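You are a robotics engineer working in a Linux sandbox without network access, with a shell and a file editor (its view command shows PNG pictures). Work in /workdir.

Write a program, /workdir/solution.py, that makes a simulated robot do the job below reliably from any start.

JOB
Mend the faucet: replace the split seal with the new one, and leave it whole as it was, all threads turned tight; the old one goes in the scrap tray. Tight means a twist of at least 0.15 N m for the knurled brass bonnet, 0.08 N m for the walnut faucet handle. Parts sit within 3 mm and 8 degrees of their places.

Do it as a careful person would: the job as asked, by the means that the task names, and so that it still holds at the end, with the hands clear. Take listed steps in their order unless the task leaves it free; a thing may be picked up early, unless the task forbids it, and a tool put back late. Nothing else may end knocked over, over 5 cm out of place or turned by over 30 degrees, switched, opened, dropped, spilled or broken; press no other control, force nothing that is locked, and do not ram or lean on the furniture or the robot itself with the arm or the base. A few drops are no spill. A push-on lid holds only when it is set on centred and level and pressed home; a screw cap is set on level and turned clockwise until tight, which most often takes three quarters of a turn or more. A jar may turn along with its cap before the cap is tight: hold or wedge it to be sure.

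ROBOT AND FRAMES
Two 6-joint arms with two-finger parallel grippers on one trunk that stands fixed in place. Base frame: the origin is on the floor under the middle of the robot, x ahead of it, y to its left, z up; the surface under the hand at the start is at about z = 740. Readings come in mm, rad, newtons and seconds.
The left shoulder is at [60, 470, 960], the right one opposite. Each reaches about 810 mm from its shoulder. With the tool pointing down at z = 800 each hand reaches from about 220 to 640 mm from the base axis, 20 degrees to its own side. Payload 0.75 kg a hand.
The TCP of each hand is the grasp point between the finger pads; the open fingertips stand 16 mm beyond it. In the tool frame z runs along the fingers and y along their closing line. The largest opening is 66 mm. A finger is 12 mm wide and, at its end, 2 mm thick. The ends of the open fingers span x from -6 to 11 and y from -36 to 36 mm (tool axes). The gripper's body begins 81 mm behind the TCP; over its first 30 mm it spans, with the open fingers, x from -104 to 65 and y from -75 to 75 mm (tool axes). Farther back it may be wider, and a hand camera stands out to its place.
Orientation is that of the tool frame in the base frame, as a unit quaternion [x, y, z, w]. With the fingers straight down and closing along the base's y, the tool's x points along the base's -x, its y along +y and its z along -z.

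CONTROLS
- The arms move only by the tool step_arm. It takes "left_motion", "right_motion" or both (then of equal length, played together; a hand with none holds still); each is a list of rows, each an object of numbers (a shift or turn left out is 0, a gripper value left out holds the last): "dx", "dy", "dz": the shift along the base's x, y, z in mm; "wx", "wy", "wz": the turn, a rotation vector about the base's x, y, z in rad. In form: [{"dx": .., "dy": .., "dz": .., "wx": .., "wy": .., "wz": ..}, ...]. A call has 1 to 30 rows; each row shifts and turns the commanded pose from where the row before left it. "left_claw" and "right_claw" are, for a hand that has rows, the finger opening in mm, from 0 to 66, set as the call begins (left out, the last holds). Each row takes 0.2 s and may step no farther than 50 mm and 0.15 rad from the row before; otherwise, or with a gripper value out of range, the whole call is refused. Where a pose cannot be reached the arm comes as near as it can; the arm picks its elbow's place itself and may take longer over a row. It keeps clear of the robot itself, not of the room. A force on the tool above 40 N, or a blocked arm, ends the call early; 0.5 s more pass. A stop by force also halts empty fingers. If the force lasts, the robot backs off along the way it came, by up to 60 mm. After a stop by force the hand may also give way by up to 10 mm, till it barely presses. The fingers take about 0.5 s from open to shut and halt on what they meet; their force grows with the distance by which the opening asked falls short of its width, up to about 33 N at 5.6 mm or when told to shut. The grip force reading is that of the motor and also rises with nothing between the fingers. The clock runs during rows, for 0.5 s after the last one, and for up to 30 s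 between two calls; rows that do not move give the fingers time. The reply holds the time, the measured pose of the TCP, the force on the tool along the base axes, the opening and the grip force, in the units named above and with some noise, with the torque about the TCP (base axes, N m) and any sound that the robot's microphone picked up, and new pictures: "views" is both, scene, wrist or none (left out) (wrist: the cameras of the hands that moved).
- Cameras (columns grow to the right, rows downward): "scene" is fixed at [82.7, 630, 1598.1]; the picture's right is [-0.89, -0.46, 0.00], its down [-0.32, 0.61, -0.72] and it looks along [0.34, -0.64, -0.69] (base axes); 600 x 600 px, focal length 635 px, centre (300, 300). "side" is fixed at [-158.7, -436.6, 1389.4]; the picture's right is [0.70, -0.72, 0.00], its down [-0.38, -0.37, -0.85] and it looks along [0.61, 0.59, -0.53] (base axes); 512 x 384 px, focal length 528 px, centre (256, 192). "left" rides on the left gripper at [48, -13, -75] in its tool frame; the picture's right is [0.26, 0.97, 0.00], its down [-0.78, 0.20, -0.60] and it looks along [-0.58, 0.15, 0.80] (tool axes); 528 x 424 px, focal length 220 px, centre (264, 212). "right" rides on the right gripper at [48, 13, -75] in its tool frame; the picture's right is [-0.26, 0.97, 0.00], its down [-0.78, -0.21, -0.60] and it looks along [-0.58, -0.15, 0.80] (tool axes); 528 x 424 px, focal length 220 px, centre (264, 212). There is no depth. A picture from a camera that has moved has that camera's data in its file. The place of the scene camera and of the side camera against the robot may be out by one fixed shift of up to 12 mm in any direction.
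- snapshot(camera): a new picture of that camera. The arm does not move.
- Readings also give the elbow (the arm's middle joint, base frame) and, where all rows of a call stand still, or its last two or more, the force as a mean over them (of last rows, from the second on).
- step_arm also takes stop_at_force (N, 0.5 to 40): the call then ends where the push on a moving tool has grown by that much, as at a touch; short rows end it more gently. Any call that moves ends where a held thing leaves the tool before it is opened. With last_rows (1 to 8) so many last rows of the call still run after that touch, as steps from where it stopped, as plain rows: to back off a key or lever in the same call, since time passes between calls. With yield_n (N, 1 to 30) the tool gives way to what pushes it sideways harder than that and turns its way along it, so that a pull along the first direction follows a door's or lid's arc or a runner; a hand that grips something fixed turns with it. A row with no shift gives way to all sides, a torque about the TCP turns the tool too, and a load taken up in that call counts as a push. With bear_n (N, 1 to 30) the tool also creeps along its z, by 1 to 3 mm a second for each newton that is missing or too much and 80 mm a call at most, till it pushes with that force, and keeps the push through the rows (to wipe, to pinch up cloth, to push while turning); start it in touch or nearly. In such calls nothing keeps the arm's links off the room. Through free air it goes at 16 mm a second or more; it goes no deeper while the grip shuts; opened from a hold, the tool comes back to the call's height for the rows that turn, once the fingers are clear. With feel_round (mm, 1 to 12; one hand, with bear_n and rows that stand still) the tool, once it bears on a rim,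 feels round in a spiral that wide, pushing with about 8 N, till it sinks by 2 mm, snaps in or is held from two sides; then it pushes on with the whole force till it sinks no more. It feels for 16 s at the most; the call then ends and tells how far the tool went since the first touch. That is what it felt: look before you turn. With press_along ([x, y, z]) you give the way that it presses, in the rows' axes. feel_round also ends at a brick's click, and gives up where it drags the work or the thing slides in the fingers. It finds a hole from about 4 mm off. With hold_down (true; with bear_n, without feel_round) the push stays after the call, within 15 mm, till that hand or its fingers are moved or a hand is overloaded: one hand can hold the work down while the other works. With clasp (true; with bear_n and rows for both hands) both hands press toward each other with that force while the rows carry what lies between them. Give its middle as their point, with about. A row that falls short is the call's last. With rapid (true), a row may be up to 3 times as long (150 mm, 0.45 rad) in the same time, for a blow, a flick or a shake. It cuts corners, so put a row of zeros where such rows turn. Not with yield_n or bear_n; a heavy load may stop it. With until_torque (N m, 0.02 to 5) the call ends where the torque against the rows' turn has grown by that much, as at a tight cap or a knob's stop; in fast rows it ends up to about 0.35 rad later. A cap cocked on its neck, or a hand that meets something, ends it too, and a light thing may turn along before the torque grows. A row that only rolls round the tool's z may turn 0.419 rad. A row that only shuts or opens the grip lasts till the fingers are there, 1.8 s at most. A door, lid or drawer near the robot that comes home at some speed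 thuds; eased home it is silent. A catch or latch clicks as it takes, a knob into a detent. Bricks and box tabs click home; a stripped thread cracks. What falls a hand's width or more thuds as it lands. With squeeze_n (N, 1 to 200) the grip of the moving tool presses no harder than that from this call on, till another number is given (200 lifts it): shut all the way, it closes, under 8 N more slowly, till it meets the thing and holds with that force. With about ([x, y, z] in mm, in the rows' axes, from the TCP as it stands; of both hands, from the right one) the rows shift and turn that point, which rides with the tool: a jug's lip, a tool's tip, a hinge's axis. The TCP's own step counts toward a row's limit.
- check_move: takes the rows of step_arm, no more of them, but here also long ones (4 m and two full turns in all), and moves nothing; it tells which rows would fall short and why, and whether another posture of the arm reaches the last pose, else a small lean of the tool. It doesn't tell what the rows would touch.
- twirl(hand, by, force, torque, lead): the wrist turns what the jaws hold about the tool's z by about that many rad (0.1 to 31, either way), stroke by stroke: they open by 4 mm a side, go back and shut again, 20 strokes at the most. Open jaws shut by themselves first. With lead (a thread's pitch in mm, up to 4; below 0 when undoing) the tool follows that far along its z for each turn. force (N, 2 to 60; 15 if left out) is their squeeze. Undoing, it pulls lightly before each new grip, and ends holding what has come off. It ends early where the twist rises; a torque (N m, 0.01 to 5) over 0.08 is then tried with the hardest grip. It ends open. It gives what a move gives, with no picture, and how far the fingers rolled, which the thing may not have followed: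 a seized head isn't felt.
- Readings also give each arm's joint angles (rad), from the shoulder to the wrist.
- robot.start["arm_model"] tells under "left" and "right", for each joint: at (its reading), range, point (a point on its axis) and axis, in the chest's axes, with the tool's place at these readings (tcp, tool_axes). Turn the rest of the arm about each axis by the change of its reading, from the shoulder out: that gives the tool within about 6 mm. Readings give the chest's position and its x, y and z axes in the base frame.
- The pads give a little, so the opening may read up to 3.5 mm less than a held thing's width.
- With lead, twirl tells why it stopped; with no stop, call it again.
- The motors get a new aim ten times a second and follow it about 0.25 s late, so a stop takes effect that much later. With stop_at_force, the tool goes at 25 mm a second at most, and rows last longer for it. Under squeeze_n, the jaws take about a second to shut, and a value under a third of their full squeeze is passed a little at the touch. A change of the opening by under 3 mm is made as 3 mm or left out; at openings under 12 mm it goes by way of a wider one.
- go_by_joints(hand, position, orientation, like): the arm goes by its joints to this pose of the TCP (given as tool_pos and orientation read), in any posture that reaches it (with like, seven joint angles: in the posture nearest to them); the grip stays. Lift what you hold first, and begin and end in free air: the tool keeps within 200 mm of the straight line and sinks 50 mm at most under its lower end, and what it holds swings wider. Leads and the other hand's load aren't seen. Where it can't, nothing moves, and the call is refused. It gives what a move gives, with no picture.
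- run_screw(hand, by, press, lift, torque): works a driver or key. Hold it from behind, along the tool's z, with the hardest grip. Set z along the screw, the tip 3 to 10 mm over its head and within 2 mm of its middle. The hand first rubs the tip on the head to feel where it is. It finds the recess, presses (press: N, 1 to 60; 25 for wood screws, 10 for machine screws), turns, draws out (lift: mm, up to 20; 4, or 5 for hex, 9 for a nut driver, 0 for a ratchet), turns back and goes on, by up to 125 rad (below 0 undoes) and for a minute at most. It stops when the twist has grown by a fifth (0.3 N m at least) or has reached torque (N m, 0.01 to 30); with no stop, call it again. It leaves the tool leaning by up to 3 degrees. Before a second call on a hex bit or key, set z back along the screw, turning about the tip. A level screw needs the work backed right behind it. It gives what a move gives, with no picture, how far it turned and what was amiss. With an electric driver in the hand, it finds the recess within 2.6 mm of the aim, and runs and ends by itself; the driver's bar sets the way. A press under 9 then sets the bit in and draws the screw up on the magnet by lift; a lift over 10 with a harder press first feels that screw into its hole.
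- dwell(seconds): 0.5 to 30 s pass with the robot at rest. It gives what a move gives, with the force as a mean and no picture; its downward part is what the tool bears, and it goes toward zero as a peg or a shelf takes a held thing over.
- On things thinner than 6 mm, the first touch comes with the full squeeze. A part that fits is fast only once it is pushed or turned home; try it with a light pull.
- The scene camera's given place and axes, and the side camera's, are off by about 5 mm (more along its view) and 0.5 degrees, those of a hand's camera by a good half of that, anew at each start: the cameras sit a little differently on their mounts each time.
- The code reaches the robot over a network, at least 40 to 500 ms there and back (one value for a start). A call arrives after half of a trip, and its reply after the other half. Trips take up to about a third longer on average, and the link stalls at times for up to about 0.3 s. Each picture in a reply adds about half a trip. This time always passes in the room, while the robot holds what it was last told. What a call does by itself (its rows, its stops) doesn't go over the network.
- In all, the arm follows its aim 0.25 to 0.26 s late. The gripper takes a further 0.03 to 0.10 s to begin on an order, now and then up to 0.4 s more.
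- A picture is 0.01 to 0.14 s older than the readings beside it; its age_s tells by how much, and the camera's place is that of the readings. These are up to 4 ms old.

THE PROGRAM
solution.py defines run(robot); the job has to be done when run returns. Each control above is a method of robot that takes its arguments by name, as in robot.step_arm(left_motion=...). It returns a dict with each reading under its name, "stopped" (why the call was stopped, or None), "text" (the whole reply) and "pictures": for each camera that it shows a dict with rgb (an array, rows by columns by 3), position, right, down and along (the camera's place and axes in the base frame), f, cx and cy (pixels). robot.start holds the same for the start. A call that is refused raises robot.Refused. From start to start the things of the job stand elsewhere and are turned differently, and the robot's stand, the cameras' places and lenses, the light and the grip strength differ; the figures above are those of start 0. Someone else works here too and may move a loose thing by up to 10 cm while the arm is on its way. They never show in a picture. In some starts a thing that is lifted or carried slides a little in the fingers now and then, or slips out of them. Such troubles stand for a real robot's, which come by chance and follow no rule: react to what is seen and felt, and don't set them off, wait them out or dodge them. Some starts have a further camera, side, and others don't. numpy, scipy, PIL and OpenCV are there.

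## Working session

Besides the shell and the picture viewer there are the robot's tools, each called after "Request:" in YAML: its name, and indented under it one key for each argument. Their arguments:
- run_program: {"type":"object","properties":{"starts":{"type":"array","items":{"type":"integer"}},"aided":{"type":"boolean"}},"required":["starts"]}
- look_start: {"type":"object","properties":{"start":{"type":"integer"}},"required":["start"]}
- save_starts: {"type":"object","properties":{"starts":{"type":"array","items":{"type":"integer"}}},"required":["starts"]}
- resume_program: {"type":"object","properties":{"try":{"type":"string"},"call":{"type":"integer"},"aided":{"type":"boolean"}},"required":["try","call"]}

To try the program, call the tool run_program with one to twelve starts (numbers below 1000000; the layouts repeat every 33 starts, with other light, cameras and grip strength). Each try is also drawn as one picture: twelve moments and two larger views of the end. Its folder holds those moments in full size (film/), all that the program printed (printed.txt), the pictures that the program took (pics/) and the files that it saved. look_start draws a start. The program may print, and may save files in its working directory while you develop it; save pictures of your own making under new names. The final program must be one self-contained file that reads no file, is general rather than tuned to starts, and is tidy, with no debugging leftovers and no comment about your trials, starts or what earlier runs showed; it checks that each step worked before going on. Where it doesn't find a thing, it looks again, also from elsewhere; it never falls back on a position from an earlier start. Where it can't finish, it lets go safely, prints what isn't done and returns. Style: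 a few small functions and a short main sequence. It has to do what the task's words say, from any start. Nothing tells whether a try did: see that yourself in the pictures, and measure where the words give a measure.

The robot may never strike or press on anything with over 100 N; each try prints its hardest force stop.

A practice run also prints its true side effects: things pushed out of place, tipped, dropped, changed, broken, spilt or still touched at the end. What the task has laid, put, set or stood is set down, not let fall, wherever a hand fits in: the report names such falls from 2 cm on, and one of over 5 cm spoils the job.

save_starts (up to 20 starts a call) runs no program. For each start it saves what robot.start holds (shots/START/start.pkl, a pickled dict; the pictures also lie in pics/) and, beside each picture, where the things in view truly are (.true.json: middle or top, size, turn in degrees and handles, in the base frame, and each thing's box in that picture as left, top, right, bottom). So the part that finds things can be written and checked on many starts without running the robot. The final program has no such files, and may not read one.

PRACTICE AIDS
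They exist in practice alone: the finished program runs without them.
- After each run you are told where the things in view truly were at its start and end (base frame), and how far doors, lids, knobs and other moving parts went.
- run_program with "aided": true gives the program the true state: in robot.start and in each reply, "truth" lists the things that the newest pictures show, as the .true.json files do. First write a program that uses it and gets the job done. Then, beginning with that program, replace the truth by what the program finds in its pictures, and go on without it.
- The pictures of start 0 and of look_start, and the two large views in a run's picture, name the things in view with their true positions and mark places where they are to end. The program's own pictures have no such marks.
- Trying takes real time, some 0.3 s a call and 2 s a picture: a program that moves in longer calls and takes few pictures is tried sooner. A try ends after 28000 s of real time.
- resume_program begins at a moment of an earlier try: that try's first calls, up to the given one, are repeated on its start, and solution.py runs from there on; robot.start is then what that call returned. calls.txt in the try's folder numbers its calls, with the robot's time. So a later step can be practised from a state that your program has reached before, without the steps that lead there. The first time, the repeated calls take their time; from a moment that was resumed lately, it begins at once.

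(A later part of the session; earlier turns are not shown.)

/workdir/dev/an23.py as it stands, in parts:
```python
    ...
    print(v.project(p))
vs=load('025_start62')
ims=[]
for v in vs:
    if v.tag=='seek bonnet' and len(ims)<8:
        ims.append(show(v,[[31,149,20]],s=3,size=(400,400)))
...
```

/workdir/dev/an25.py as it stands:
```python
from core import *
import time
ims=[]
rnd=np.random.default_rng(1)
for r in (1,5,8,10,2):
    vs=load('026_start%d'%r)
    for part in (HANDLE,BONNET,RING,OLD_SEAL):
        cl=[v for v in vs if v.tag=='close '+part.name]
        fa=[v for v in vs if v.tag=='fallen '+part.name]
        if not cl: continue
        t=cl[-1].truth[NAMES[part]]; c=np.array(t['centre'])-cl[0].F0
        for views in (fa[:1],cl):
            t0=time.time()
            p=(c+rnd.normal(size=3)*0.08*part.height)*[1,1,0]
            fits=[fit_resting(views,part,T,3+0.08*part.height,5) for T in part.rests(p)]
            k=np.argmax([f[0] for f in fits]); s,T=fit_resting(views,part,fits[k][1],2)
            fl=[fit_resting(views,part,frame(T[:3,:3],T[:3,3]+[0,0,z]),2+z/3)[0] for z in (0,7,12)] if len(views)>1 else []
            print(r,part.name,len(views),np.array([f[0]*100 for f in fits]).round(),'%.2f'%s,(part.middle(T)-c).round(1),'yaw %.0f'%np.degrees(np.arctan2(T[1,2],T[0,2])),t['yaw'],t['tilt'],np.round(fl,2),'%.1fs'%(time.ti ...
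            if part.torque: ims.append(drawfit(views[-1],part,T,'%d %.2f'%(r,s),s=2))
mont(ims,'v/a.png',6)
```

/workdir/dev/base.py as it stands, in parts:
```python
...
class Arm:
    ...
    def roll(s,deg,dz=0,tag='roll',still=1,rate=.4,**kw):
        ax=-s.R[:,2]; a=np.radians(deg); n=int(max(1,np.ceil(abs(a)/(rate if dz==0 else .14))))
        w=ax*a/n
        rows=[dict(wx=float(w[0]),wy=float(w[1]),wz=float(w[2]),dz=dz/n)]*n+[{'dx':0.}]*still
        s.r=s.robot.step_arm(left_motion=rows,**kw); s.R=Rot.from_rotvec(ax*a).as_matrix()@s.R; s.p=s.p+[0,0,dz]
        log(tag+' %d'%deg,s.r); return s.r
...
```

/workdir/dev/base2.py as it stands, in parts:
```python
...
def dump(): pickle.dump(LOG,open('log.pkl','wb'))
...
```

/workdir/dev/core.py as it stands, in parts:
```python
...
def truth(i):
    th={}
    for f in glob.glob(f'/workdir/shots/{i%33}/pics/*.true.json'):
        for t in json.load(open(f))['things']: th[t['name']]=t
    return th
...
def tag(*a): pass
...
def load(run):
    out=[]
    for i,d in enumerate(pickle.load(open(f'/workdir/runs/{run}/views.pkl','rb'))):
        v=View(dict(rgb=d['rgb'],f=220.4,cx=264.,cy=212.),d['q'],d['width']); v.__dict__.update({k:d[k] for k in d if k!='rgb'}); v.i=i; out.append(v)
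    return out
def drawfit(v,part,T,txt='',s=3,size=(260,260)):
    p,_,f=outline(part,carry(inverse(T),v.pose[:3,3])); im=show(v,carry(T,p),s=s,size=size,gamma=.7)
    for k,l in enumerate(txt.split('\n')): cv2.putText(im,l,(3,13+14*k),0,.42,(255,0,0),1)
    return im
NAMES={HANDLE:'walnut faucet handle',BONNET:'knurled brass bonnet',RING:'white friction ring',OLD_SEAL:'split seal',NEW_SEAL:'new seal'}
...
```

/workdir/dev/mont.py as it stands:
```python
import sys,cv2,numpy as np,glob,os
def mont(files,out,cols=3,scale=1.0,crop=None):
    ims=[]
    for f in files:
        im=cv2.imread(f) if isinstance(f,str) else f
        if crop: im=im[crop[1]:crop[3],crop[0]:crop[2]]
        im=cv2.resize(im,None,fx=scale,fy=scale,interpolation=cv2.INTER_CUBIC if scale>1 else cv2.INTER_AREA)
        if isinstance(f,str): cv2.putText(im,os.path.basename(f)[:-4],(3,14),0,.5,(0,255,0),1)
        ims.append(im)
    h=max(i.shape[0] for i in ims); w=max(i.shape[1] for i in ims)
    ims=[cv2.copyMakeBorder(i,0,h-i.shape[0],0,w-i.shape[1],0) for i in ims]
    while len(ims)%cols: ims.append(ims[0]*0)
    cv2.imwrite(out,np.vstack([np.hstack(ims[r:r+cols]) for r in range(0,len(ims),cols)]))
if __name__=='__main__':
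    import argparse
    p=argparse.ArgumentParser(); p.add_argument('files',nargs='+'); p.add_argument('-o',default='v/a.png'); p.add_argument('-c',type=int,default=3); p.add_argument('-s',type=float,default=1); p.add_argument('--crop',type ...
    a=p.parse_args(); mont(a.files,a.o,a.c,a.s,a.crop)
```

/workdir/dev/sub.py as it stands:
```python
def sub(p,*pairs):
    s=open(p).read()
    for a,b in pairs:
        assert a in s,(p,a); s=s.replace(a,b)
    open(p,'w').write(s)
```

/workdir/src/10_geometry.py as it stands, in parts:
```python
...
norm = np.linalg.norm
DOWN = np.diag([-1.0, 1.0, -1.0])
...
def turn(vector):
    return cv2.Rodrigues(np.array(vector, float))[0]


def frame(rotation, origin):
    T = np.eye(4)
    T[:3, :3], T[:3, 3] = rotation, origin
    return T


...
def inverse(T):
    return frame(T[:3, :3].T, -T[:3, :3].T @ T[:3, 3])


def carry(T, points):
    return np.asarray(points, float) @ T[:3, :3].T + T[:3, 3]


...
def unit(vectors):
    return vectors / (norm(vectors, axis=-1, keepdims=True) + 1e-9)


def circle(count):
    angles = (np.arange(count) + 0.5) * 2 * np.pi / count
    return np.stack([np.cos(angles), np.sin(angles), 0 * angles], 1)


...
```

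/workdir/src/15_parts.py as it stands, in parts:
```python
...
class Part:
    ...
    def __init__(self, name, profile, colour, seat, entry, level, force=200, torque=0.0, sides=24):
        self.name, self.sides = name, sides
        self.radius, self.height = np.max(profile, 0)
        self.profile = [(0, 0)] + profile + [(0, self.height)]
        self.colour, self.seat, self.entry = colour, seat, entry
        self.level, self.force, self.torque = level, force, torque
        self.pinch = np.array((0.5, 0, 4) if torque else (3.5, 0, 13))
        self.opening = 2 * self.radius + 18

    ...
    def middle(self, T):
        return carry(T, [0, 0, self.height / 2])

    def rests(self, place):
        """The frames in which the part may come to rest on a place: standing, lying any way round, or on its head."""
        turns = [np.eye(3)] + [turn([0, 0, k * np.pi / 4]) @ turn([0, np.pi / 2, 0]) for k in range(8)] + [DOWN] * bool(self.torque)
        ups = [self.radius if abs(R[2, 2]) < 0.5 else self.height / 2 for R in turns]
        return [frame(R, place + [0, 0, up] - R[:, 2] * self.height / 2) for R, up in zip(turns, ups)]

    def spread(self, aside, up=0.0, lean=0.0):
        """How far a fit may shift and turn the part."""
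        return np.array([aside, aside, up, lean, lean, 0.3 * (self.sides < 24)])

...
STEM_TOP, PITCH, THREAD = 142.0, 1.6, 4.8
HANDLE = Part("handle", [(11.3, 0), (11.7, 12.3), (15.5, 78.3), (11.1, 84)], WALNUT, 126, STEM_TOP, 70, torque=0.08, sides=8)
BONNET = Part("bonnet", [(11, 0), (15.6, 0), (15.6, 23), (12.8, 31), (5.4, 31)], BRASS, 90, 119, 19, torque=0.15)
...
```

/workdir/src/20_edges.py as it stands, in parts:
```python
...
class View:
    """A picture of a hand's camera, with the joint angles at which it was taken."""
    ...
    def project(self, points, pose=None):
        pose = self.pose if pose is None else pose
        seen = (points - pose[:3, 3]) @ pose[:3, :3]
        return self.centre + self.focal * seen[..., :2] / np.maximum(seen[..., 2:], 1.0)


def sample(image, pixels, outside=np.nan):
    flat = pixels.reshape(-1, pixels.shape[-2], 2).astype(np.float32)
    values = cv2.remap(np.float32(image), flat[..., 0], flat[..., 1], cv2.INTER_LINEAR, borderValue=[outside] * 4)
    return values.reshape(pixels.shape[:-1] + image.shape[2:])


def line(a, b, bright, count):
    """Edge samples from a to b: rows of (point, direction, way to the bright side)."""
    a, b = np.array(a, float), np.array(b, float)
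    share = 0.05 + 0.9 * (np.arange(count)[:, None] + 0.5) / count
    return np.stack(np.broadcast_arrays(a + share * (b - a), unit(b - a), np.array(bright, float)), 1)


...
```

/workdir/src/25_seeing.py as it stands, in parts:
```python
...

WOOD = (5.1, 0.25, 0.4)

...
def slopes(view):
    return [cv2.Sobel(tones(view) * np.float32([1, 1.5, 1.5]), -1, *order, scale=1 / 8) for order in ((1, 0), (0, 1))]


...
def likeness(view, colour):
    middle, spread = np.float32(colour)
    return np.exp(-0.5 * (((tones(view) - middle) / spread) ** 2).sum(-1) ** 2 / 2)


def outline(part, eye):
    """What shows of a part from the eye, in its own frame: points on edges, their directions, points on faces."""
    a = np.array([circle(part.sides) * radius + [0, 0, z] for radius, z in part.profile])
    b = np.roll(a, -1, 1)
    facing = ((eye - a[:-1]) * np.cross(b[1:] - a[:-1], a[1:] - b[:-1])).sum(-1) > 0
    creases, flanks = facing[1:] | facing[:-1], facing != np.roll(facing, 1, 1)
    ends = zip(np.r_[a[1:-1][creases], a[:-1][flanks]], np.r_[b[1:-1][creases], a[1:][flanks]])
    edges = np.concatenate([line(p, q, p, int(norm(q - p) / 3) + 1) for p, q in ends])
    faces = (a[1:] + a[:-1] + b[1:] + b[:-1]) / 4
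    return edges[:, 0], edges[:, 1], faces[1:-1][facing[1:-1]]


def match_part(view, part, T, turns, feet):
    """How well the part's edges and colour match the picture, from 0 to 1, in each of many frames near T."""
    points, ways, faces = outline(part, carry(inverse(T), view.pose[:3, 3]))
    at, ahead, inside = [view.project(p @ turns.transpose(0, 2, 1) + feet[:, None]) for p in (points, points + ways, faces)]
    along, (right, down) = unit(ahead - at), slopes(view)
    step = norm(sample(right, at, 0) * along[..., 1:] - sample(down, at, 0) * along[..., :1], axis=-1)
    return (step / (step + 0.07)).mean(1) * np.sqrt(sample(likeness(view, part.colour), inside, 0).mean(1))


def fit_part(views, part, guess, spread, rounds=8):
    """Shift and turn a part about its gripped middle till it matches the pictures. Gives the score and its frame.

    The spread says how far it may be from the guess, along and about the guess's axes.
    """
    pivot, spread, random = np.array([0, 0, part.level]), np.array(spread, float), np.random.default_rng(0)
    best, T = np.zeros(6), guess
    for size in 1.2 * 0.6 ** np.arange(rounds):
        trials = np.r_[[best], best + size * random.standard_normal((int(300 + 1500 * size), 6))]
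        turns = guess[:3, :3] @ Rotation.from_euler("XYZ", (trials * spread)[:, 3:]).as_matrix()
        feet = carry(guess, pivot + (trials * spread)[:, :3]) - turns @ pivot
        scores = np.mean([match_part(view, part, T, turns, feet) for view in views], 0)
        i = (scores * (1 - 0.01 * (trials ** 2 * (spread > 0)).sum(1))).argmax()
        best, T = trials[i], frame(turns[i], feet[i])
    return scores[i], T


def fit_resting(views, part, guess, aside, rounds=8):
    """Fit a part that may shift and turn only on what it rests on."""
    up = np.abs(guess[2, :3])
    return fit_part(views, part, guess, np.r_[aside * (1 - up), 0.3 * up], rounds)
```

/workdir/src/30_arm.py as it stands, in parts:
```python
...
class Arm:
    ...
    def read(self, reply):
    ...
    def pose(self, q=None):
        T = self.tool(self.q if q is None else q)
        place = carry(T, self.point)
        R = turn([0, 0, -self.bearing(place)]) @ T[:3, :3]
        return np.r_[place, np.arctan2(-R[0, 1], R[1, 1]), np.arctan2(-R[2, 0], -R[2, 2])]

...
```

View /workdir/v/a.png

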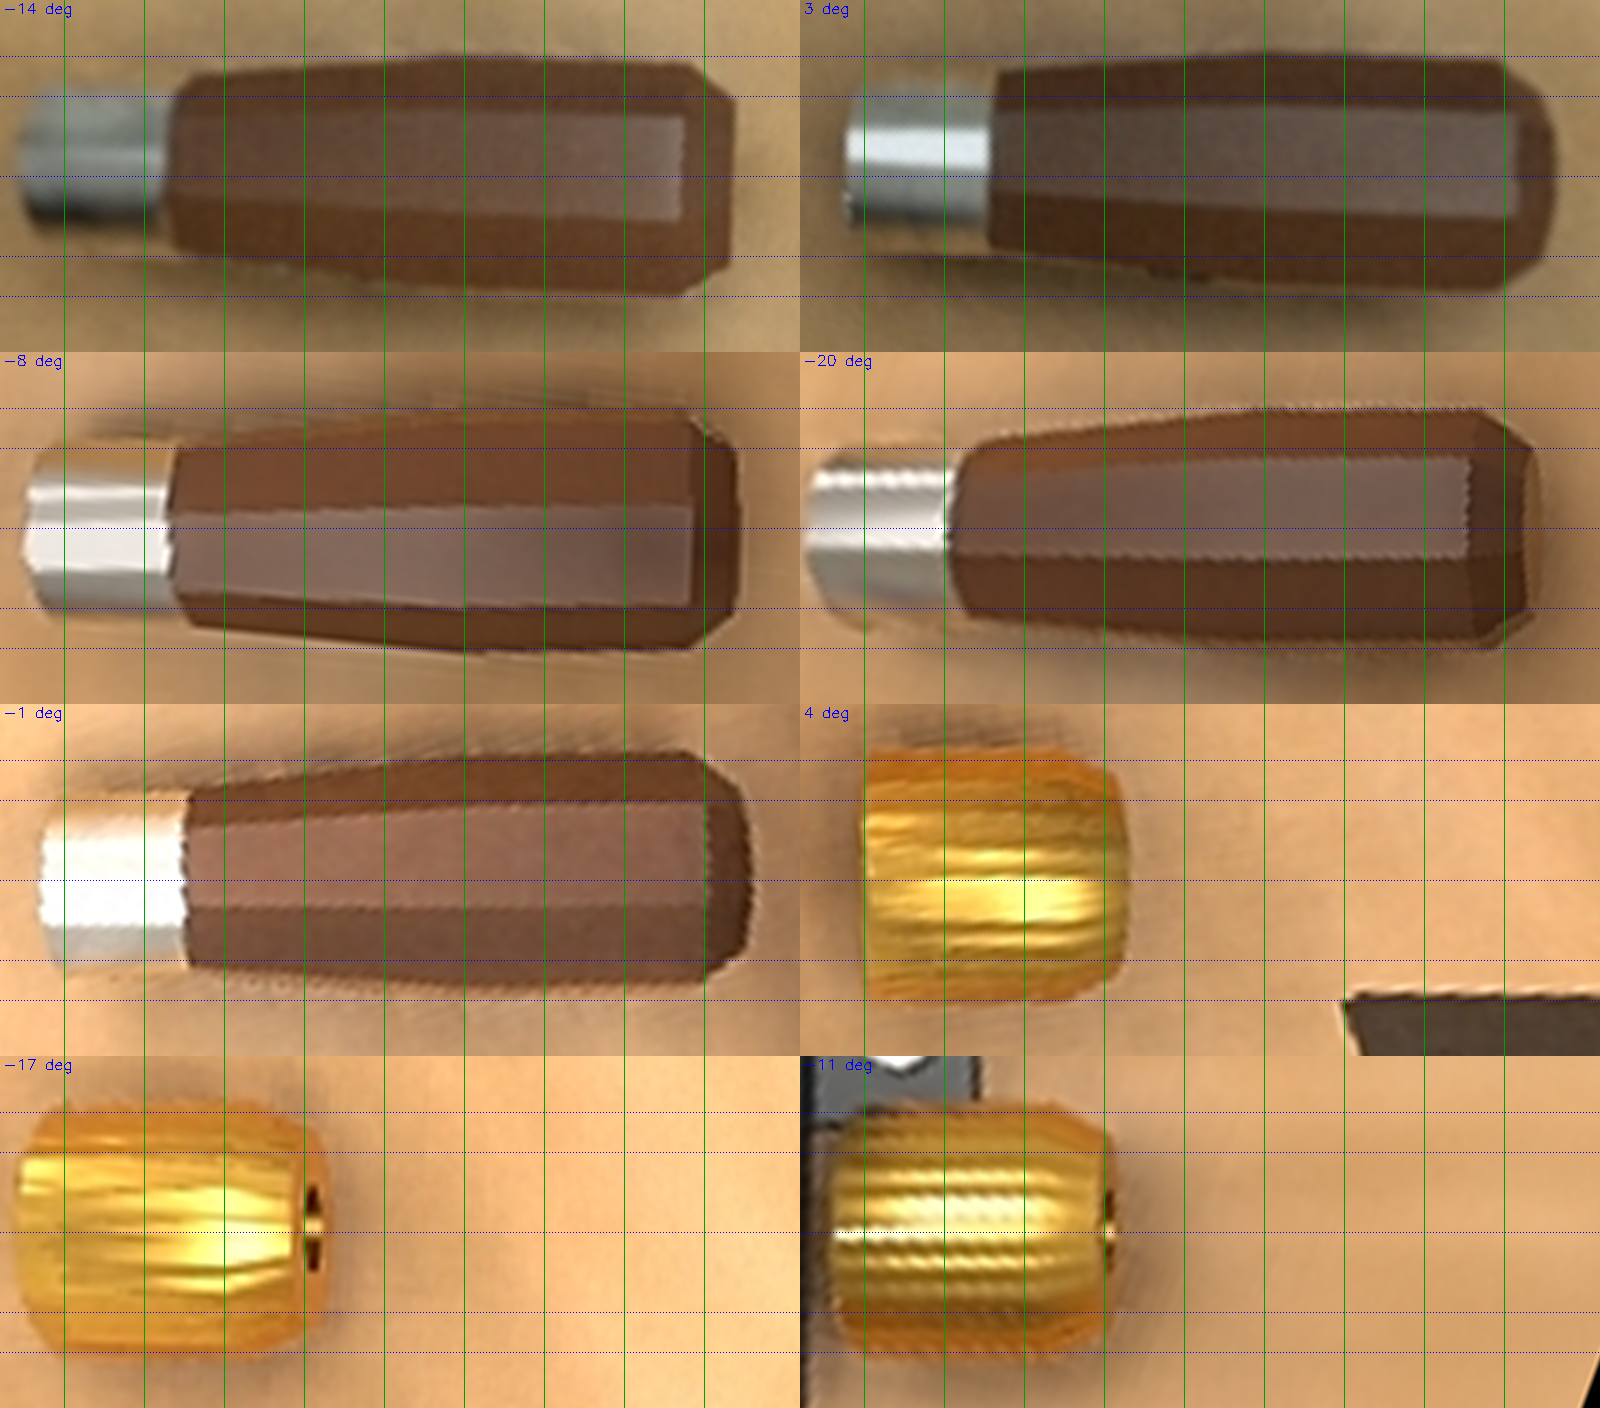

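```bash
cd /workdir && cat dev/an21.py; cat > dev/bench_make.py <<'E'
from core import *
import os
out=[]
byname={p.name:p for p in NAMES}
for r in sorted(glob.glob('runs/02[45]_start*')):
    vs=load(os.path.basename(r))
    for v in vs:
        words=v.tag.split(' ',1)
        if len(words)<2 or words[1] not in byname or v.F0 is None: continue
        part=byname[words[1]]; t=v.truth.get(NAMES[part])
        if t is None or t['call']<v.call-1 or t['tilt']>3 and t['tilt']<177: continue
        foot=np.r_[t['centre'][:2],t['centre'][2]-part.height/2]-v.F0
        kind='hold' if v.held==part.name else 'stem' if norm(foot[:2])<3 else 'table' if foot[2]<6 else None
        if kind: out.append(dict(run=r[5:],i=v.i,part=part.name,kind=kind,foot=foot,tag=v.tag,rgb=v.rgb,pose=v.pose,q=v.q,width=v.width,tool=v.tool,upright=v.upright,point=v.point))
import collections
print(collections.Counter((o['part'],o['kind']) for o in out))
rnd=np.random.default_rng(0); sel=[]
for key in sorted({(o['part'],o['kind']) for o in out}):
    g=[o for o in out if (o['part'],o['kind'])==key]; sel+=[g[k] for k in rnd.permutation(len(g))[:30]]
pickle.dump(sel,open('dev/bench.pkl','wb')); print(len(sel))
E
python3 dev/bench_make.py
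```

```text
from core import *
P={p.name:p for p in NAMES}
runs=sys.argv[1:] or ['023_start6','023_start9']+['024_start%d'%i for i in (4,12,0,16,23,31)]
res={}
for run in runs:
    V=load(run); g=None
    for v in V:
        if not v.held: g=None; continue
        part=P[v.held]; t=v.truth.get(NAMES[part])
        if g is None: g=frame(DOWN@turn([0,v.upright,0]),v.point)
        if t is None or t['call']<v.call-1 or not v.tag.startswith(('put','take')): continue
        c=np.array(t['centre'])-v.F0
        G=v.tool@g; sq=min(1,(v.width+1)/(2*part.radius)); Gs=G@np.diag([1,sq,1,1])
        def err(T): return (carry(T,[0,0,part.height/2])-c)@G[:3,:3]
        A=err(G); C=err(v.tool@frame(DOWN@turn([0,v.upright,0]),v.point))
        B=err(fit_part(v,part,Gs,[.3,.4,3,.005,.005,.3*(part.sides<24)])[1])
        D=err(fit_part(v,part,Gs,[1,.4,1.5,.005,.005,.3*(part.sides<24)])[1])
        E=err(fit_part(v,part,Gs,[2,.4,4,.005,.005,.3*(part.sides<24)])[1])
        res.setdefault((part.name,v.tag[:3]),[]).append(np.r_[A,C,B,D,E])
for k in sorted(res):
    r=np.array(res[k]); print(k,len(r))
    for j,n in enumerate(('grip','logged','xtight','stay','free')): print('   %-7s'%n,'mean',r[:,3*j:3*j+3].mean(0),'sd',r[:,3*j:3*j+3].std(0))
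Counter({('handle', 'table'): 110, ('friction ring', 'hold'): 105, ('bonnet', 'hold'): 99, ('handle', 'hold'): 95, ('new seal', 'hold'): 75, ('bonnet', 'table'): 72, ('split seal', 'hold'): 69, ('new seal', 'table'): 56, ('friction ring', 'stem'): 53, ('friction ring', 'table'): 53, ('split seal', 'table'): 53, ('split seal', 'stem'): 36, ('bonnet', 'stem'): 35, ('handle', 'stem'): 31, ('new seal', 'stem'): 17})
437
```

```bash
cd /workdir && cat > /tmp/ed2.py <<'E'
import sys; sys.path.insert(0,'dev')
from sub import sub
sub('src/25_seeing.py',
('''    """What shows of a part from the eye, in its own frame: points on edges, their directions, points on faces."""
    a = np.array([circle(part.sides) * radius + [0, 0, z] for radius, z in part.profile])
    b = np.roll(a, -1, 1)
    facing = ((eye - a[:-1]) * np.cross(b[1:] - a[:-1], a[1:] - b[:-1])).sum(-1) > 0
    creases, flanks = facing[1:] | facing[:-1], facing != np.roll(facing, 1, 1)
    ends = zip(np.r_[a[1:-1][creases], a[:-1][flanks]], np.r_[b[1:-1][creases], a[1:][flanks]])
    edges = np.concatenate([line(p, q, p, int(norm(q - p) / 3) + 1) for p, q in ends])
    faces = (a[1:] + a[:-1] + b[1:] + b[:-1]) / 4
    return edges[:, 0], edges[:, 1], faces[1:-1][facing[1:-1]]
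''','''    """What shows of a part from the eye, in its own frame: points on edges, a step along these, on faces and beside it."""
    a = np.array([circle(part.sides) * radius + [0, 0, z] for radius, z in part.profile])
    b = np.roll(a, -1, 1)
    normals = unit(np.cross(b[1:] - a[:-1], a[1:] - b[:-1]))
    facing = ((eye - a[:-1]) * normals).sum(-1) > 0
    rims, flanks = facing[1:] != facing[:-1], facing != np.roll(facing, 1, 1)
    creases = facing[1:] & facing[:-1] & ((normals[1:] * normals[:-1]).sum(-1) < SHARP)
    outer = list(zip(np.r_[a[1:-1][rims], a[:-1][flanks]], np.r_[b[1:-1][rims], a[1:][flanks]]))
    outer, edges = [np.concatenate([line(p, q, p, int(norm(q - p) / 3) + 1) for p, q in ends])
                    for ends in (outer, outer + list(zip(a[1:-1][creases], b[1:-1][creases])))]
    faces = ((a[1:] + a[:-1] + b[1:] + b[:-1]) / 4)[1:-1][facing[1:-1]]
    beside = outer[:, 0] + BESIDE * (outer[:, 0] - a.mean((0, 1))) / (part.radius, part.radius, part.height / 2)
    return edges[:, 0], edges[:, 0] + edges[:, 1], faces, beside
'''),
('''    points, ways, faces = outline(part, carry(inverse(T), view.pose[:3, 3]))
    at, ahead, inside = [view.project(p @ turns.transpose(0, 2, 1) + feet[:, None]) for p in (points, points + ways, faces)]
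    along, (right, down) = unit(ahead - at), slopes(view)
    step = norm(sample(right, at, 0) * along[..., 1:] - sample(down, at, 0) * along[..., :1], axis=-1)
    return (step / (step + 0.07)).mean(1) * np.sqrt(sample(likeness(view, part.colour), inside, 0).mean(1))
''','''    at, ahead, inside, beside = [view.project(points @ turns.transpose(0, 2, 1) + feet[:, None])
                                 for points in outline(part, carry(inverse(T), view.pose[:3, 3]))]
    along, (right, down) = unit(ahead - at), slopes(view)
    step = norm(sample(right, at, 0) * along[..., 1:] - sample(down, at, 0) * along[..., :1], axis=-1)
    inside, beside = [sample(likeness(view, part.colour), pixels, 0).mean(1) for pixels in (inside, beside)]
    return (step / (step + 0.07)).mean(1) * np.sqrt(inside) * (1 - OUT * beside)
'''),
('WOOD = (5.1','SHARP, BESIDE, OUT = 0.97, 2.5, 0.7\nWOOD = (5.1'))
sub('src/15_parts.py',
('self.profile = [(0, 0)] + profile','self.profile = [(0, profile[0][1])] + profile'),
('[(11.3, 0), (11.7, 12.3), (15.5, 78.3), (11.1, 84)]','[(11.8, 16), (15.8, 50), (15.5, 78.3), (11.3, 84)]'))
sub('dev/core.py',("p,_,f=outline(part","p,_,f,o=outline(part"))
E
python3 /tmp/ed2.py
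cat > dev/bench.py <<'E'
import core
from core import *
P={p.name:p for p in NAMES}
B=pickle.load(open('dev/bench.pkl','rb'))
def mk(o):
    v=View(dict(rgb=o['rgb'],f=220.4,cx=264.,cy=212.),o['q'],o['width']); v.pose=o['pose']; return v
def run(parts=None,kinds=('hold','stem','table')):
    res={}
    for o in B:
        if parts and o['part'] not in parts or o['kind'] not in kinds: continue
        part=P[o['part']]; v=mk(o); foot=o['foot']
        if o['kind']=='hold':
            sq=min(1,(v.width+1)/(2*part.radius)); G=o['tool']@frame(DOWN@turn([0,o['upright'],0]),o['point'])
            s,T=fit_part([v],part,G@np.diag([1,sq,1,1]),part.spread(0.8,2.5,0.005)*[1,.5,1,1,1,1]); e=(part.middle(T)-foot-[0,0,part.height/2])@G[:3,:3]
        elif o['kind']=='stem':
            s,T=fit_part([v],part,frame(np.eye(3),foot*[0,0,1]+[0,0,1.5]),part.spread(.6,2.5,.02)); e=T[:3,3]-foot
        else:
            uv=v.project(foot+[0,0,part.height/2])
            if not(20<uv[0]<508 and 20<uv[1]<404): continue
            s,T=fit_resting([v],part,frame(np.eye(3),foot*[1,1,0]+[2,-2,4*(foot[2]>2.5)]),4); e=(T[:3,3]-foot)@turn([0,0,np.arctan2(*v.pose[1::-1,2])])
        res.setdefault((o['part'],o['kind']),[]).append(np.r_[s,e])
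    for k in sorted(res):
        r=np.array(res[k]); print('  %-14s %-5s'%k,len(r),'score',np.percentile(r[:,0],[0,10,50]),'med',np.median(r[:,1:],0),'sd',r[:,1:].std(0),'mad',1.48*np.median(abs(r[:,1:]-np.median(r[:,1:],0)),0))
if __name__=='__main__':
    for sharp,out in eval(sys.argv[1]):
        core.SHARP,core.OUT=sharp,out; print(sharp,out); run(eval(sys.argv[2]) if sys.argv[2:] else None)
E
(python3 dev/bench.py "[(0.97,0)]" > /tmp/b1.txt &  python3 dev/bench.py "[(0.97,0.7)]" > /tmp/b2.txt; wait); cat /tmp/b1.txt /tmp/b2.txt; python3 dev/an25.py | grep " 2 \["
```

```text
0.97 0
  bonnet         hold  30 score [0.54 0.56 0.59] med [ 0.3  -0.16 -0.15] sd [0.49 0.35 0.51] mad [0.46 0.3  0.47]
  bonnet         stem  30 score [0.42 0.5  0.53] med [ 0.43 -0.23  0.04] sd [0.34 0.19 0.53] mad [0.36 0.18 0.66]
  bonnet         table 26 score [0.36 0.56 0.6 ] med [-0.24 -0.09  0.5 ] sd [0.41 0.41 0.  ] mad [0.27 0.36 0.  ]
  friction ring  hold  30 score [0.48 0.54 0.6 ] med [ 0.02  0.28 -0.17] sd [0.46 0.51 0.57] mad [0.54 0.48 0.46]
  friction ring  stem  30 score [0.51 0.54 0.59] med [-0.34  0.01  0.44] sd [0.26 0.29 0.86] mad [0.17 0.31 0.75]
  friction ring  table 30 score [0.56 0.6  0.68] med [0.18 0.19 0.  ] sd [0.59 0.4  0.  ] mad [0.71 0.38 0.  ]
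  handle         hold  30 score [0.5  0.5  0.55] med [-0.71 -0.03  0.4 ] sd [0.81 0.53 0.67] mad [1.09 0.46 0.65]
  handle         stem  30 score [0.49 0.54 0.57] med [ 0.35 -0.24 -0.07] sd [0.52 0.59 0.52] mad [0.56 0.37 0.44]
  handle         table 27 score [0.48 0.51 0.6 ] med [0.19 0.06 0.  ] sd [0.46 0.43 0.  ] mad [0.36 0.37 0.  ]
  new seal       hold  30 score [0.68 0.68 0.71] med [ 0.38  0.03 -0.24] sd [0.56 0.36 0.53] mad [0.35 0.26 0.43]
  new seal       stem  17 score [0.61 0.63 0.66] med [-0.3  -0.09 -0.51] sd [0.52 0.3  0.79] mad [0.29 0.15 0.39]
  new seal       table 29 score [0.43 0.74 0.77] med [ 0.03 -0.16  0.5 ] sd [0.63 0.5  0.  ] mad [0.35 0.4  0.  ]
  split seal     hold  30 score [0.58 0.62 0.67] med [ 0.42 -0.05 -0.56] sd [0.58 0.46 0.81] mad [0.59 0.44 1.02]
  split seal     stem  30 score [0.53 0.56 0.6 ] med [-0.05 -0.07 -0.21] sd [0.28 0.3  0.4 ] mad [0.16 0.17 0.39]
  split seal     table 30 score [0.6  0.64 0.68] med [ 0.02 -0.18  0.5 ] sd [0.49 0.58 0.  ] mad [0.6  0.39 0.  ]
0.97 0.7
  bonnet         hold  30 score [0.54 0.56 0.58] med [ 0.31 -0.16 -0.15] sd [0.49 0.35 0.51] mad [0.49 0.3  0.47]
  bonnet         stem  30 score [0.42 0.5  0.53] med [ 0.43 -0.22  0.07] sd [0.33 0.18 0.54] mad [0.36 0.17 0.66]
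  bonnet         table 26 score [0.36 0.55 0.59] med [-0.24 -0.07  0.5 ] sd [0.41 0.4  0.  ] mad [0.27 0.36 0.  ]
  friction ring  hold  30 score [0.42 0.46 0.56] med [0.14 0.17 0.  ] sd [0.42 0.51 0.55] mad [0.4  0.56 0.53]
  friction ring  stem  30 score [0.26 0.32 0.37] med [-0.22 -0.09  0.7 ] sd [0.34 0.42 0.78] mad [0.27 0.5  0.6 ]
  friction ring  table 30 score [0.56 0.6  0.68] med [0.18 0.19 0.  ] sd [0.59 0.4  0.  ] mad [0.71 0.38 0.  ]
  handle         hold  30 score [0.48 0.5  0.54] med [-0.81 -0.03  0.45] sd [0.81 0.55 0.66] mad [1.07 0.48 0.68]
  handle         stem  30 score [0.5  0.52 0.55] med [ 0.36 -0.28 -0.13] sd [0.51 0.6  0.54] mad [0.69 0.33 0.61]
  handle         table 27 score [0.46 0.5  0.57] med [0.26 0.06 0.  ] sd [0.44 0.5  0.  ] mad [0.2  0.33 0.  ]
  new seal       hold  30 score [0.68 0.68 0.71] med [ 0.39  0.03 -0.23] sd [0.56 0.36 0.53] mad [0.34 0.25 0.45]
  new seal       stem  17 score [0.61 0.63 0.66] med [-0.3  -0.09 -0.51] sd [0.52 0.3  0.79] mad [0.29 0.15 0.39]
  new seal       table 29 score [0.43 0.74 0.76] med [ 0.03 -0.16  0.5 ] sd [0.63 0.51 0.  ] mad [0.35 0.4  0.  ]
  split seal     hold  30 score [0.34 0.46 0.51] med [ 0.37 -0.06 -0.66] sd [0.6  0.45 0.75] mad [0.65 0.44 0.59]
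  split seal     stem  30 score [0.49 0.52 0.56] med [-0.14 -0.09 -0.19] sd [0.29 0.31 0.38] mad [0.18 0.2  0.43]
  split seal     table 30 score [0.6  0.63 0.67] med [ 0.02 -0.18  0.5 ] sd [0.49 0.58 0.  ] mad [0.59 0.39 0.  ]
1 handle 2 [20. 46. 46. 46. 25. 37. 37. 36. 20. 26.] 0.46 [ 0.4 -0.8  0.8] yaw 47 -40.0 85 [0.46 0.39 0.36] 3.5s
1 bonnet 2 [46. 42. 42. 38. 38. 38. 38. 39. 38. 44.] 0.46 [ 4.3 -0.4 -0.5] yaw 0 90.0 90 [0.46 0.45 0.41] 4.1s
1 split seal 2 [52. 41. 43. 43. 41. 41. 43. 43. 41.] 0.53 [-0.1 -0.5  0.5] yaw 0 -96.0 0 [0.53 0.48 0.4 ] 1.8s
5 handle 2 [18. 35. 35. 19. 47. 47. 48. 23. 35. 25.] 0.48 [-0.2 -1.   0.8] yaw -168 83.0 85 [0.48 0.36 0.3 ] 3.1s
5 friction ring 2 [69. 40. 38. 38. 40. 40. 38. 38. 40.] 0.69 [ 0.3 -0.6  0. ] yaw 0 -96.0 0 [0.69 0.68 0.62] 1.7s
5 split seal 2 [50. 41. 43. 43. 43. 43. 43. 43. 43.] 0.50 [ 0.4 -0.2 -7.5] yaw 0 -98.0 0 [0.5  0.52 0.51] 1.7s
8 handle 2 [13. 32. 32. 18. 48. 48. 48. 11. 30. 20.] 0.48 [ 0.6 -0.3  0.8] yaw 176 -104.0 85 [0.48 0.32 0.26] 3.3s
8 bonnet 2 [48. 51. 55. 56. 56. 52. 49. 49. 49. 56.] 0.56 [-0.6 -0.  -0.5] yaw 0 180.0 90 [0.56 0.53 0.47] 3.5s
8 friction ring 2 [74. 45. 42. 42. 41. 45. 42. 42. 41.] 0.74 [ 0.6 -0.1  0. ] yaw 0 -76.0 0 [0.74 0.75 0.68] 1.6s
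8 split seal 2 [49. 44. 40. 40. 44. 44. 40. 40. 43.] 0.48 [-0.7 -0.1 -7.5] yaw 0 -93.0 0 [0.48 0.51 0.49] 1.8s
10 handle 2 [20. 34. 34. 34. 46. 46. 45. 45. 34. 25.] 0.46 [-0.2  0.   0.8] yaw -175 -138.0 85 [0.46 0.33 0.3 ] 3.3s
10 bonnet 2 [41. 50. 50. 49. 49. 61. 61. 60. 43. 49.] 0.61 [-0.2  0.3 -0.4] yaw -150 -60.0 90 [0.61 0.45 0.36] 3.7s
10 friction ring 2 [72. 41. 42. 40. 43. 39. 42. 40. 43.] 0.72 [0.  0.5 0. ] yaw 0 -127.0 180 [0.72 0.69 0.57] 1.7s
10 split seal 2 [38. 31. 31. 31. 30. 31. 31. 31. 30.] 0.38 [-0.2  0.5  0.5] yaw 0 -82.0 0 [0.38 0.36 0.33] 1.8s
2 handle 2 [16. 35. 35. 25. 48. 48. 49. 49. 34. 21.] 0.49 [0.  0.2 0.8] yaw -151 132.0 85 [0.49 0.37 0.32] 3.5s
2 friction ring 2 [69. 45. 44. 44. 45. 45. 44. 44. 45.] 0.69 [ 0.4 -0.   0. ] yaw 0 -100.0 0 [0.69 0.64 0.47] 1.8s
2 split seal 2 [68. 49. 49. 49. 46. 49. 49. 49. 46.] 0.68 [-0.1 -0.   0.5] yaw 0 132.0 180 [0.68 0.58 0.44] 1.8s
```

```bash
cd /workdir && cat > dev/an27.py <<'E'
import core,bench
from core import *
def outline2(part, eye):
    a = np.array([circle(part.sides) * radius + [0, 0, z] for radius, z in part.profile])
    b = np.roll(a, -1, 1)
    normals = unit(np.cross(b[1:] - a[:-1], a[1:] - b[:-1]))
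    facing = ((eye - a[:-1]) * normals).sum(-1) > 0
    rims, flanks = facing[1:] != facing[:-1], facing != np.roll(facing, 1, 1)
    creases = facing[1:] & facing[:-1] & ((normals[1:] * normals[:-1]).sum(-1) < core.SHARP)
    outer = list(zip(np.r_[a[1:-1][rims], a[:-1][flanks]], np.r_[b[1:-1][rims], a[1:][flanks]]))
    outer, edges = [np.concatenate([line(p, q, p, int(norm(q - p) / 3) + 1) for p, q in ends])
                    for ends in (outer, outer + list(zip(a[1:-1][creases], b[1:-1][creases])))]
    F=facing[1:-1]
    faces = ((a[1:] + a[:-1] + b[1:] + b[:-1]) / 4)[1:-1][F]
    around=faces+unit((b-a)[1:-2][F])
    w=(norm(np.cross(b[1:] - a[:-1], a[1:] - b[:-1]),axis=-1)*(unit(eye-a[:-1])*normals).sum(-1))[1:-1][F]
    beside = outer[:, 0] + core.BESIDE * (outer[:, 0] - a.mean((0, 1))) / (part.radius, part.radius, part.height / 2)
    return (edges[:, 0], edges[:, 0] + edges[:, 1], faces, around, beside),w/w.sum()
def match2(view, part, T, turns, feet):
    o,w=outline2(part, carry(inverse(T), view.pose[:3, 3]))
    at, ahead, inside, around, beside = [view.project(points @ turns.transpose(0, 2, 1) + feet[:, None]) for points in o]
    right, down = slopes(view)
    def edge(at,ahead):
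        along=unit(ahead-at)
        step = norm(sample(right, at, 0) * along[..., 1:] - sample(down, at, 0) * along[..., :1], axis=-1)
        return step / (step + 0.07)
    rough=edge(inside,around)@w
    like, beside = [sample(likeness(view, part.colour), pixels, 0).mean(1) for pixels in (inside, beside)]
    return edge(at,ahead).mean(1)*(1-ROUGH*rough) * np.sqrt(like) * (1 - core.OUT * beside)
core.match_part=match2
cases=[]
for r,idx,yaw in (('026_start1',[(17,),(20,),(20,21)],0),('026_start8',[(17,),(20,),(21,),(20,21)],90),('026_start10',[(17,),(20,),(21,),(20,21)],-150)):
    vs=load(r)
    for ii in idx:
        v=vs[ii[0]]; c=np.array(v.truth[NAMES[BONNET]]['centre'])-v.F0
        cases.append((r,ii,[vs[i] for i in ii],c*[1,1,0]))
vs=load('025_start62'); sv=[v for v in vs if v.tag=='seek bonnet']
for ii in ((0,),(5,),(6,),(0,6)): cases.append(('62',ii,[sv[i] for i in ii],np.array([31,149,12.])))
for o in [o for o in bench.B if o['part']=='bonnet' and o['kind']=='table'][:8]: cases.append((o['run'],o['tag'],[bench.mk(o)],o['foot']*[1,1,0]))
for ROUGH,core.OUT,core.BESIDE in eval(sys.argv[1]):
    print(ROUGH,core.OUT,core.BESIDE)
    for r,ii,views,c in cases:
        fits=[fit_resting(views,BONNET,T,4,6) for T in BONNET.rests(c+[2,1,0])]
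        k=np.argmax([f[0] for f in fits]); T=fits[k][1]
        print('  ',r,ii,np.array([f[0]*100 for f in fits]).round(),k,'yaw %.0f'%np.degrees(np.arctan2(T[1,2],T[0,2])))
E
(python3 dev/an27.py "[(1,0,2.5)]" > /tmp/b1.txt &  python3 dev/an27.py "[(1,0.8,1.5)]" > /tmp/b2.txt; wait); cat /tmp/b1.txt /tmp/b2.txt
```

```text
1 0 2.5
   026_start1 (17,) [22. 28. 28. 24. 36. 36. 36. 29. 27. 24.] 5 yaw 176
   026_start1 (20,) [24. 36. 36. 29. 32. 32. 32. 30. 30. 23.] 1 yaw -2
   026_start1 (20, 21) [23. 26. 26. 20. 22. 22. 22. 24. 26. 21.] 8 yaw -4
   026_start8 (17,) [20. 22. 32. 33. 33. 22. 25. 25. 25. 22.] 4 yaw 97
   026_start8 (20,) [27. 36. 39. 39. 38. 35. 39. 39. 39. 30.] 6 yaw -91
   026_start8 (21,) [31. 26. 42. 42. 42. 28. 39. 39. 39. 29.] 4 yaw 92
   026_start8 (20, 21) [27. 24. 38. 39. 38. 28. 34. 35. 35. 28.] 3 yaw 90
   026_start10 (17,) [28. 24. 24. 22. 24. 27. 27. 25. 24. 25.] 0 yaw 0
   026_start10 (20,) [27. 41. 40. 28. 28. 47. 47. 47. 31. 32.] 6 yaw -149
   026_start10 (21,) [30. 33. 33. 36. 36. 42. 42. 42. 35. 33.] 7 yaw -151
   026_start10 (20, 21) [27. 34. 34. 34. 29. 43. 43. 43. 26. 29.] 6 yaw -149
   62 (0,) [25. 24. 25. 25. 25. 31. 32. 32. 24. 24.] 6 yaw -130
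   62 (5,) [21. 26. 26. 26. 21. 30. 30. 30. 25. 22.] 5 yaw -139
   62 (6,) [25. 28. 24. 21. 22. 29. 29. 29. 25. 22.] 6 yaw -131
   62 (0, 6) [24. 24. 24. 19. 22. 30. 30. 30. 24. 22.] 6 yaw -130
   025_start55 pick bonnet [44. 22. 22. 26. 26. 27. 28. 25. 25. 28.] 0 yaw 0
   024_start4 seek bonnet [0. 0. 0. 0. 0. 0. 0. 0. 0. 0.] 0 yaw 0
   025_start54 set bonnet [41. 24. 23. 23. 23. 24. 23. 24. 24. 24.] 0 yaw 0
   025_start47 pick bonnet [40. 24. 24. 24. 22. 28. 28. 28. 21. 23.] 0 yaw 0
   025_start57 set bonnet [41. 25. 25. 23. 20. 21. 22. 22. 22. 23.] 0 yaw 0
   024_start4 seek bonnet [0. 0. 0. 0. 0. 0. 0. 0. 0. 0.] 0 yaw 0
   024_start0 pick bonnet [41. 25. 23. 22. 25. 26. 27. 26. 26. 25.] 0 yaw 0
   024_start16 pick bonnet [41. 26. 25. 24. 18. 26. 22. 23. 17. 25.] 0 yaw 0
1 0.8 1.5
   026_start1 (17,) [17. 27. 27. 23. 34. 34. 34. 27. 22. 19.] 5 yaw 176
   026_start1 (20,) [19. 34. 34. 20. 32. 32. 32. 28. 28. 20.] 1 yaw -1
   026_start1 (20, 21) [20. 25. 25. 18. 22. 22. 21. 23. 25. 19.] 1 yaw -4
   026_start8 (17,) [16. 20. 29. 31. 31. 19. 23. 23. 23. 19.] 4 yaw 96
   026_start8 (20,) [20. 31. 38. 38. 38. 30. 38. 38. 38. 22.] 6 yaw -91
   026_start8 (21,) [22. 22. 42. 42. 42. 26. 38. 38. 38. 25.] 4 yaw 92
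   026_start8 (20, 21) [20. 22. 38. 38. 38. 24. 33. 33. 33. 23.] 2 yaw 90
   026_start10 (17,) [23. 22. 21. 19. 21. 25. 25. 25. 22. 20.] 6 yaw -152
   026_start10 (20,) [19. 38. 39. 38. 25. 46. 46. 43. 28. 26.] 5 yaw -149
   026_start10 (21,) [21. 31. 31. 30. 29. 41. 41. 41. 30. 24.] 6 yaw -151
   026_start10 (20, 21) [19. 32. 31. 32. 26. 42. 42. 42. 22. 22.] 6 yaw -150
   62 (0,) [20. 21. 24. 24. 20. 31. 31. 31. 21. 20.] 7 yaw -129
   62 (5,) [19. 25. 25. 25. 21. 30. 30. 27. 25. 19.] 6 yaw -139
   62 (6,) [24. 21. 21. 21. 13. 28. 28. 28. 20. 21.] 6 yaw -132
   62 (0, 6) [21. 21. 22. 22. 19. 29. 29. 29. 18. 20.] 6 yaw -132
   025_start55 pick bonnet [44. 21. 21. 23. 23. 22. 23. 22. 23. 28.] 0 yaw 0
   024_start4 seek bonnet [0. 0. 0. 0. 0. 0. 0. 0. 0. 0.] 0 yaw 0
   025_start54 set bonnet [40. 22. 21. 20. 21. 21. 17. 21. 22. 23.] 0 yaw 0
   025_start47 pick bonnet [39. 23. 23. 22. 22. 25. 26. 26. 23. 22.] 0 yaw 0
   025_start57 set bonnet [41. 22. 23. 23. 20. 20. 21. 21. 20. 23.] 0 yaw 0
   024_start4 seek bonnet [0. 0. 0. 0. 0. 0. 0. 0. 0. 0.] 0 yaw 0
   024_start0 pick bonnet [39. 23. 22. 20. 23. 23. 21. 25. 25. 24.] 0 yaw 0
   024_start16 pick bonnet [40. 21. 22. 21. 16. 21. 21. 22. 21. 21.] 0 yaw 0
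```

```bash
cd /workdir && cat > /tmp/ed3.py <<'E'
import sys,re; sys.path.insert(0,'dev')
s=open('src/25_seeing.py').read()
i=s.index('def outline'); j=s.index('def fit_part')
s=s[:i]+'''def outline(part, eye):
    """What shows of a part from the eye, in its own frame: its edges and its faces, each as (points, ways round it)."""
    a = np.array([circle(part.sides) * radius + [0, 0, z] for radius, z in part.profile])
    b = np.roll(a, -1, 1)
    normals = unit(np.cross(b[1:] - a[:-1], a[1:] - b[:-1]))
    facing = ((eye - a[:-1]) * normals).sum(-1) > 0
    sharp = (normals[1:] * normals[:-1]).sum(-1) < 0.97
    creases, flanks = (facing[1:] != facing[:-1]) | facing[1:] & sharp, facing != np.roll(facing, 1, 1)
    ends = zip(np.r_[a[1:-1][creases], a[:-1][flanks]], np.r_[b[1:-1][creases], a[1:][flanks]])
    edges = np.concatenate([line(p, q, p, int(norm(q - p) / 3) + 1) for p, q in ends])
    faces = np.stack([(a[1:] + a[:-1] + b[1:] + b[:-1]) / 4, unit(b - a)[1:]])
    return (edges[:, 0], edges[:, 1]), faces[:, 1:-1][:, facing[1:-1]]


def match_part(view, part, T, turns, feet):
    """How well a part matches the picture, from 0 to 1, in each of many frames near T.

    The picture should have a step at its edges, none on its faces, and its colour.
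    """
    steps, (right, down) = [], slopes(view)
    for points, ways in outline(part, carry(inverse(T), view.pose[:3, 3])):
        at, ahead = [view.project(p @ turns.transpose(0, 2, 1) + feet[:, None]) for p in (points, points + ways)]
        along = unit(ahead - at)
        step = norm(sample(right, at, 0) * along[..., 1:] - sample(down, at, 0) * along[..., :1], axis=-1)
        steps.append((step / (step + 0.07)).mean(1))
    return steps[0] * (1 - ROUGH * steps[1]) * np.sqrt(sample(likeness(view, part.colour), at, 0).mean(1))


'''+s[j:]
s=s.replace('SHARP, BESIDE, OUT = 0.97, 2.5, 0.7\n','ROUGH = 1\n')
open('src/25_seeing.py','w').write(s)
from sub import sub
sub('dev/core.py',("p,_,f,o=outline(part,carry(inverse(T),v.pose[:3,3]))","p=outline(part,carry(inverse(T),v.pose[:3,3]))[0][0]"))
sub('dev/bench.py',("for sharp,out in eval(sys.argv[1]):\n        core.SHARP,core.OUT=sharp,out; print(sharp,out)","for r in eval(sys.argv[1]):\n        core.ROUGH=r; print(r)"))
sub('dev/an27.py',("core.match_part=match2\n",""),("for ROUGH,core.OUT,core.BESIDE in eval(sys.argv[1]):\n    print(ROUGH,core.OUT,core.BESIDE)","for core.ROUGH in eval(sys.argv[1]):"))
E
python3 /tmp/ed3.py; (python3 dev/bench.py "[1]" > /tmp/b1.txt &  python3 dev/an27.py "[1]" > /tmp/b2.txt; wait); cat /tmp/b1.txt /tmp/b2.txt
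```

```text
1
  bonnet         hold  30 score [0.37 0.39 0.43] med [ 0.29 -0.09 -0.25] sd [0.52 0.37 0.58] mad [0.4  0.55 0.58]
  bonnet         stem  30 score [0.25 0.27 0.3 ] med [ 0.41 -0.3   0.29] sd [0.35 0.24 0.78] mad [0.33 0.27 0.58]
  bonnet         table 26 score [0.26 0.35 0.4 ] med [-0.1  -0.09  0.5 ] sd [0.41 0.4  0.  ] mad [0.25 0.31 0.  ]
  friction ring  hold  30 score [0.37 0.42 0.47] med [-0.02  0.13  0.2 ] sd [0.51 0.47 0.59] mad [0.53 0.52 0.71]
  friction ring  stem  30 score [0.31 0.34 0.43] med [-0.39  0.08  0.59] sd [0.25 0.26 0.86] mad [0.2  0.26 0.99]
  friction ring  table 30 score [0.42 0.42 0.47] med [-0.09  0.1   0.  ] sd [0.51 0.38 0.  ] mad [0.26 0.33 0.  ]
  handle         hold  30 score [0.34 0.36 0.44] med [-0.53 -0.01  0.25] sd [0.78 0.57 0.72] mad [0.93 0.41 0.68]
  handle         stem  30 score [0.33 0.36 0.4 ] med [ 0.55 -0.4  -0.45] sd [0.51 0.59 0.84] mad [0.46 0.37 0.88]
  handle         table 27 score [0.22 0.27 0.4 ] med [0.18 0.04 0.  ] sd [0.73 0.65 0.  ] mad [0.5  0.38 0.  ]
  new seal       hold  30 score [0.35 0.37 0.42] med [ 0.59 -0.01 -0.8 ] sd [0.68 0.37 0.53] mad [0.35 0.24 0.58]
  new seal       stem  17 score [0.3  0.32 0.34] med [-0.21 -0.25  0.57] sd [0.51 0.31 0.74] mad [0.3  0.36 0.78]
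  new seal       table 29 score [0.2  0.42 0.47] med [-0.07 -0.06  0.5 ] sd [0.68 0.49 0.  ] mad [0.56 0.34 0.  ]
  split seal     hold  30 score [0.36 0.37 0.43] med [ 0.43  0.04 -1.09] sd [0.66 0.47 0.85] mad [0.74 0.38 1.1 ]
  split seal     stem  30 score [0.3  0.34 0.39] med [-0.02 -0.08 -0.63] sd [0.33 0.28 0.61] mad [0.26 0.15 0.68]
  split seal     table 30 score [0.32 0.38 0.43] med [-0.11 -0.18  0.5 ] sd [0.53 0.55 0.  ] mad [0.51 0.4  0.  ]
   026_start1 (17,) [21. 27. 27. 22. 22. 31. 22. 22. 23. 23.] 5 yaw 177
   026_start1 (20,) [22. 27. 27. 22. 27. 23. 22. 23. 27. 22.] 4 yaw 171
   026_start1 (20, 21) [22. 23. 23. 20. 20. 18. 22. 22. 23. 21.] 1 yaw 0
   026_start8 (17,) [20. 18. 19. 19. 19. 19. 18. 18. 18. 18.] 0 yaw 0
   026_start8 (20,) [25. 22. 31. 31. 30. 24. 27. 27. 26. 30.] 2 yaw 80
   026_start8 (21,) [27. 21. 22. 24. 24. 24. 24. 24. 23. 28.] 9 yaw 0
   026_start8 (20, 21) [25. 18. 25. 25. 25. 22. 22. 22. 22. 27.] 9 yaw 0
   026_start10 (17,) [27. 21. 21. 23. 23. 22. 22. 21. 19. 21.] 0 yaw 0
   026_start10 (20,) [26. 39. 39. 25. 26. 41. 41. 26. 26. 31.] 6 yaw -149
   026_start10 (21,) [29. 29. 28. 35. 34. 31. 31. 36. 33. 33.] 7 yaw -68
   026_start10 (20, 21) [26. 31. 31. 28. 28. 35. 35. 35. 26. 29.] 6 yaw -149
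   62 (0,) [25. 21. 23. 21. 23. 25. 26. 25. 21. 24.] 6 yaw -130
   62 (5,) [21. 23. 19. 19. 20. 25. 25. 19. 18. 19.] 5 yaw -136
   62 (6,) [23. 20. 20. 23. 23. 20. 22. 21. 20. 19.] 0 yaw 0
   62 (0, 6) [23. 19. 21. 19. 22. 23. 23. 23. 21. 21.] 0 yaw 0
   025_start55 pick bonnet [45. 22. 23. 23. 24. 26. 24. 24. 22. 24.] 0 yaw 0
   024_start4 seek bonnet [0. 0. 0. 0. 0. 0. 0. 0. 0. 0.] 0 yaw 0
   025_start54 set bonnet [41. 22. 22. 21. 21. 21. 29. 22. 22. 24.] 0 yaw 0
   025_start47 pick bonnet [37. 21. 21. 21. 21. 24. 24. 24. 20. 23.] 0 yaw 0
   025_start57 set bonnet [40. 20. 22. 20. 20. 20. 20. 20. 20. 23.] 0 yaw 0
   024_start4 seek bonnet [0. 0. 0. 0. 0. 0. 0. 0. 0. 0.] 0 yaw 0
   024_start0 pick bonnet [38. 22. 21. 21. 24. 20. 27. 23. 23. 25.] 0 yaw 0
   024_start16 pick bonnet [38. 25. 21. 21. 19. 20. 20. 20. 24. 24.] 0 yaw 0
```

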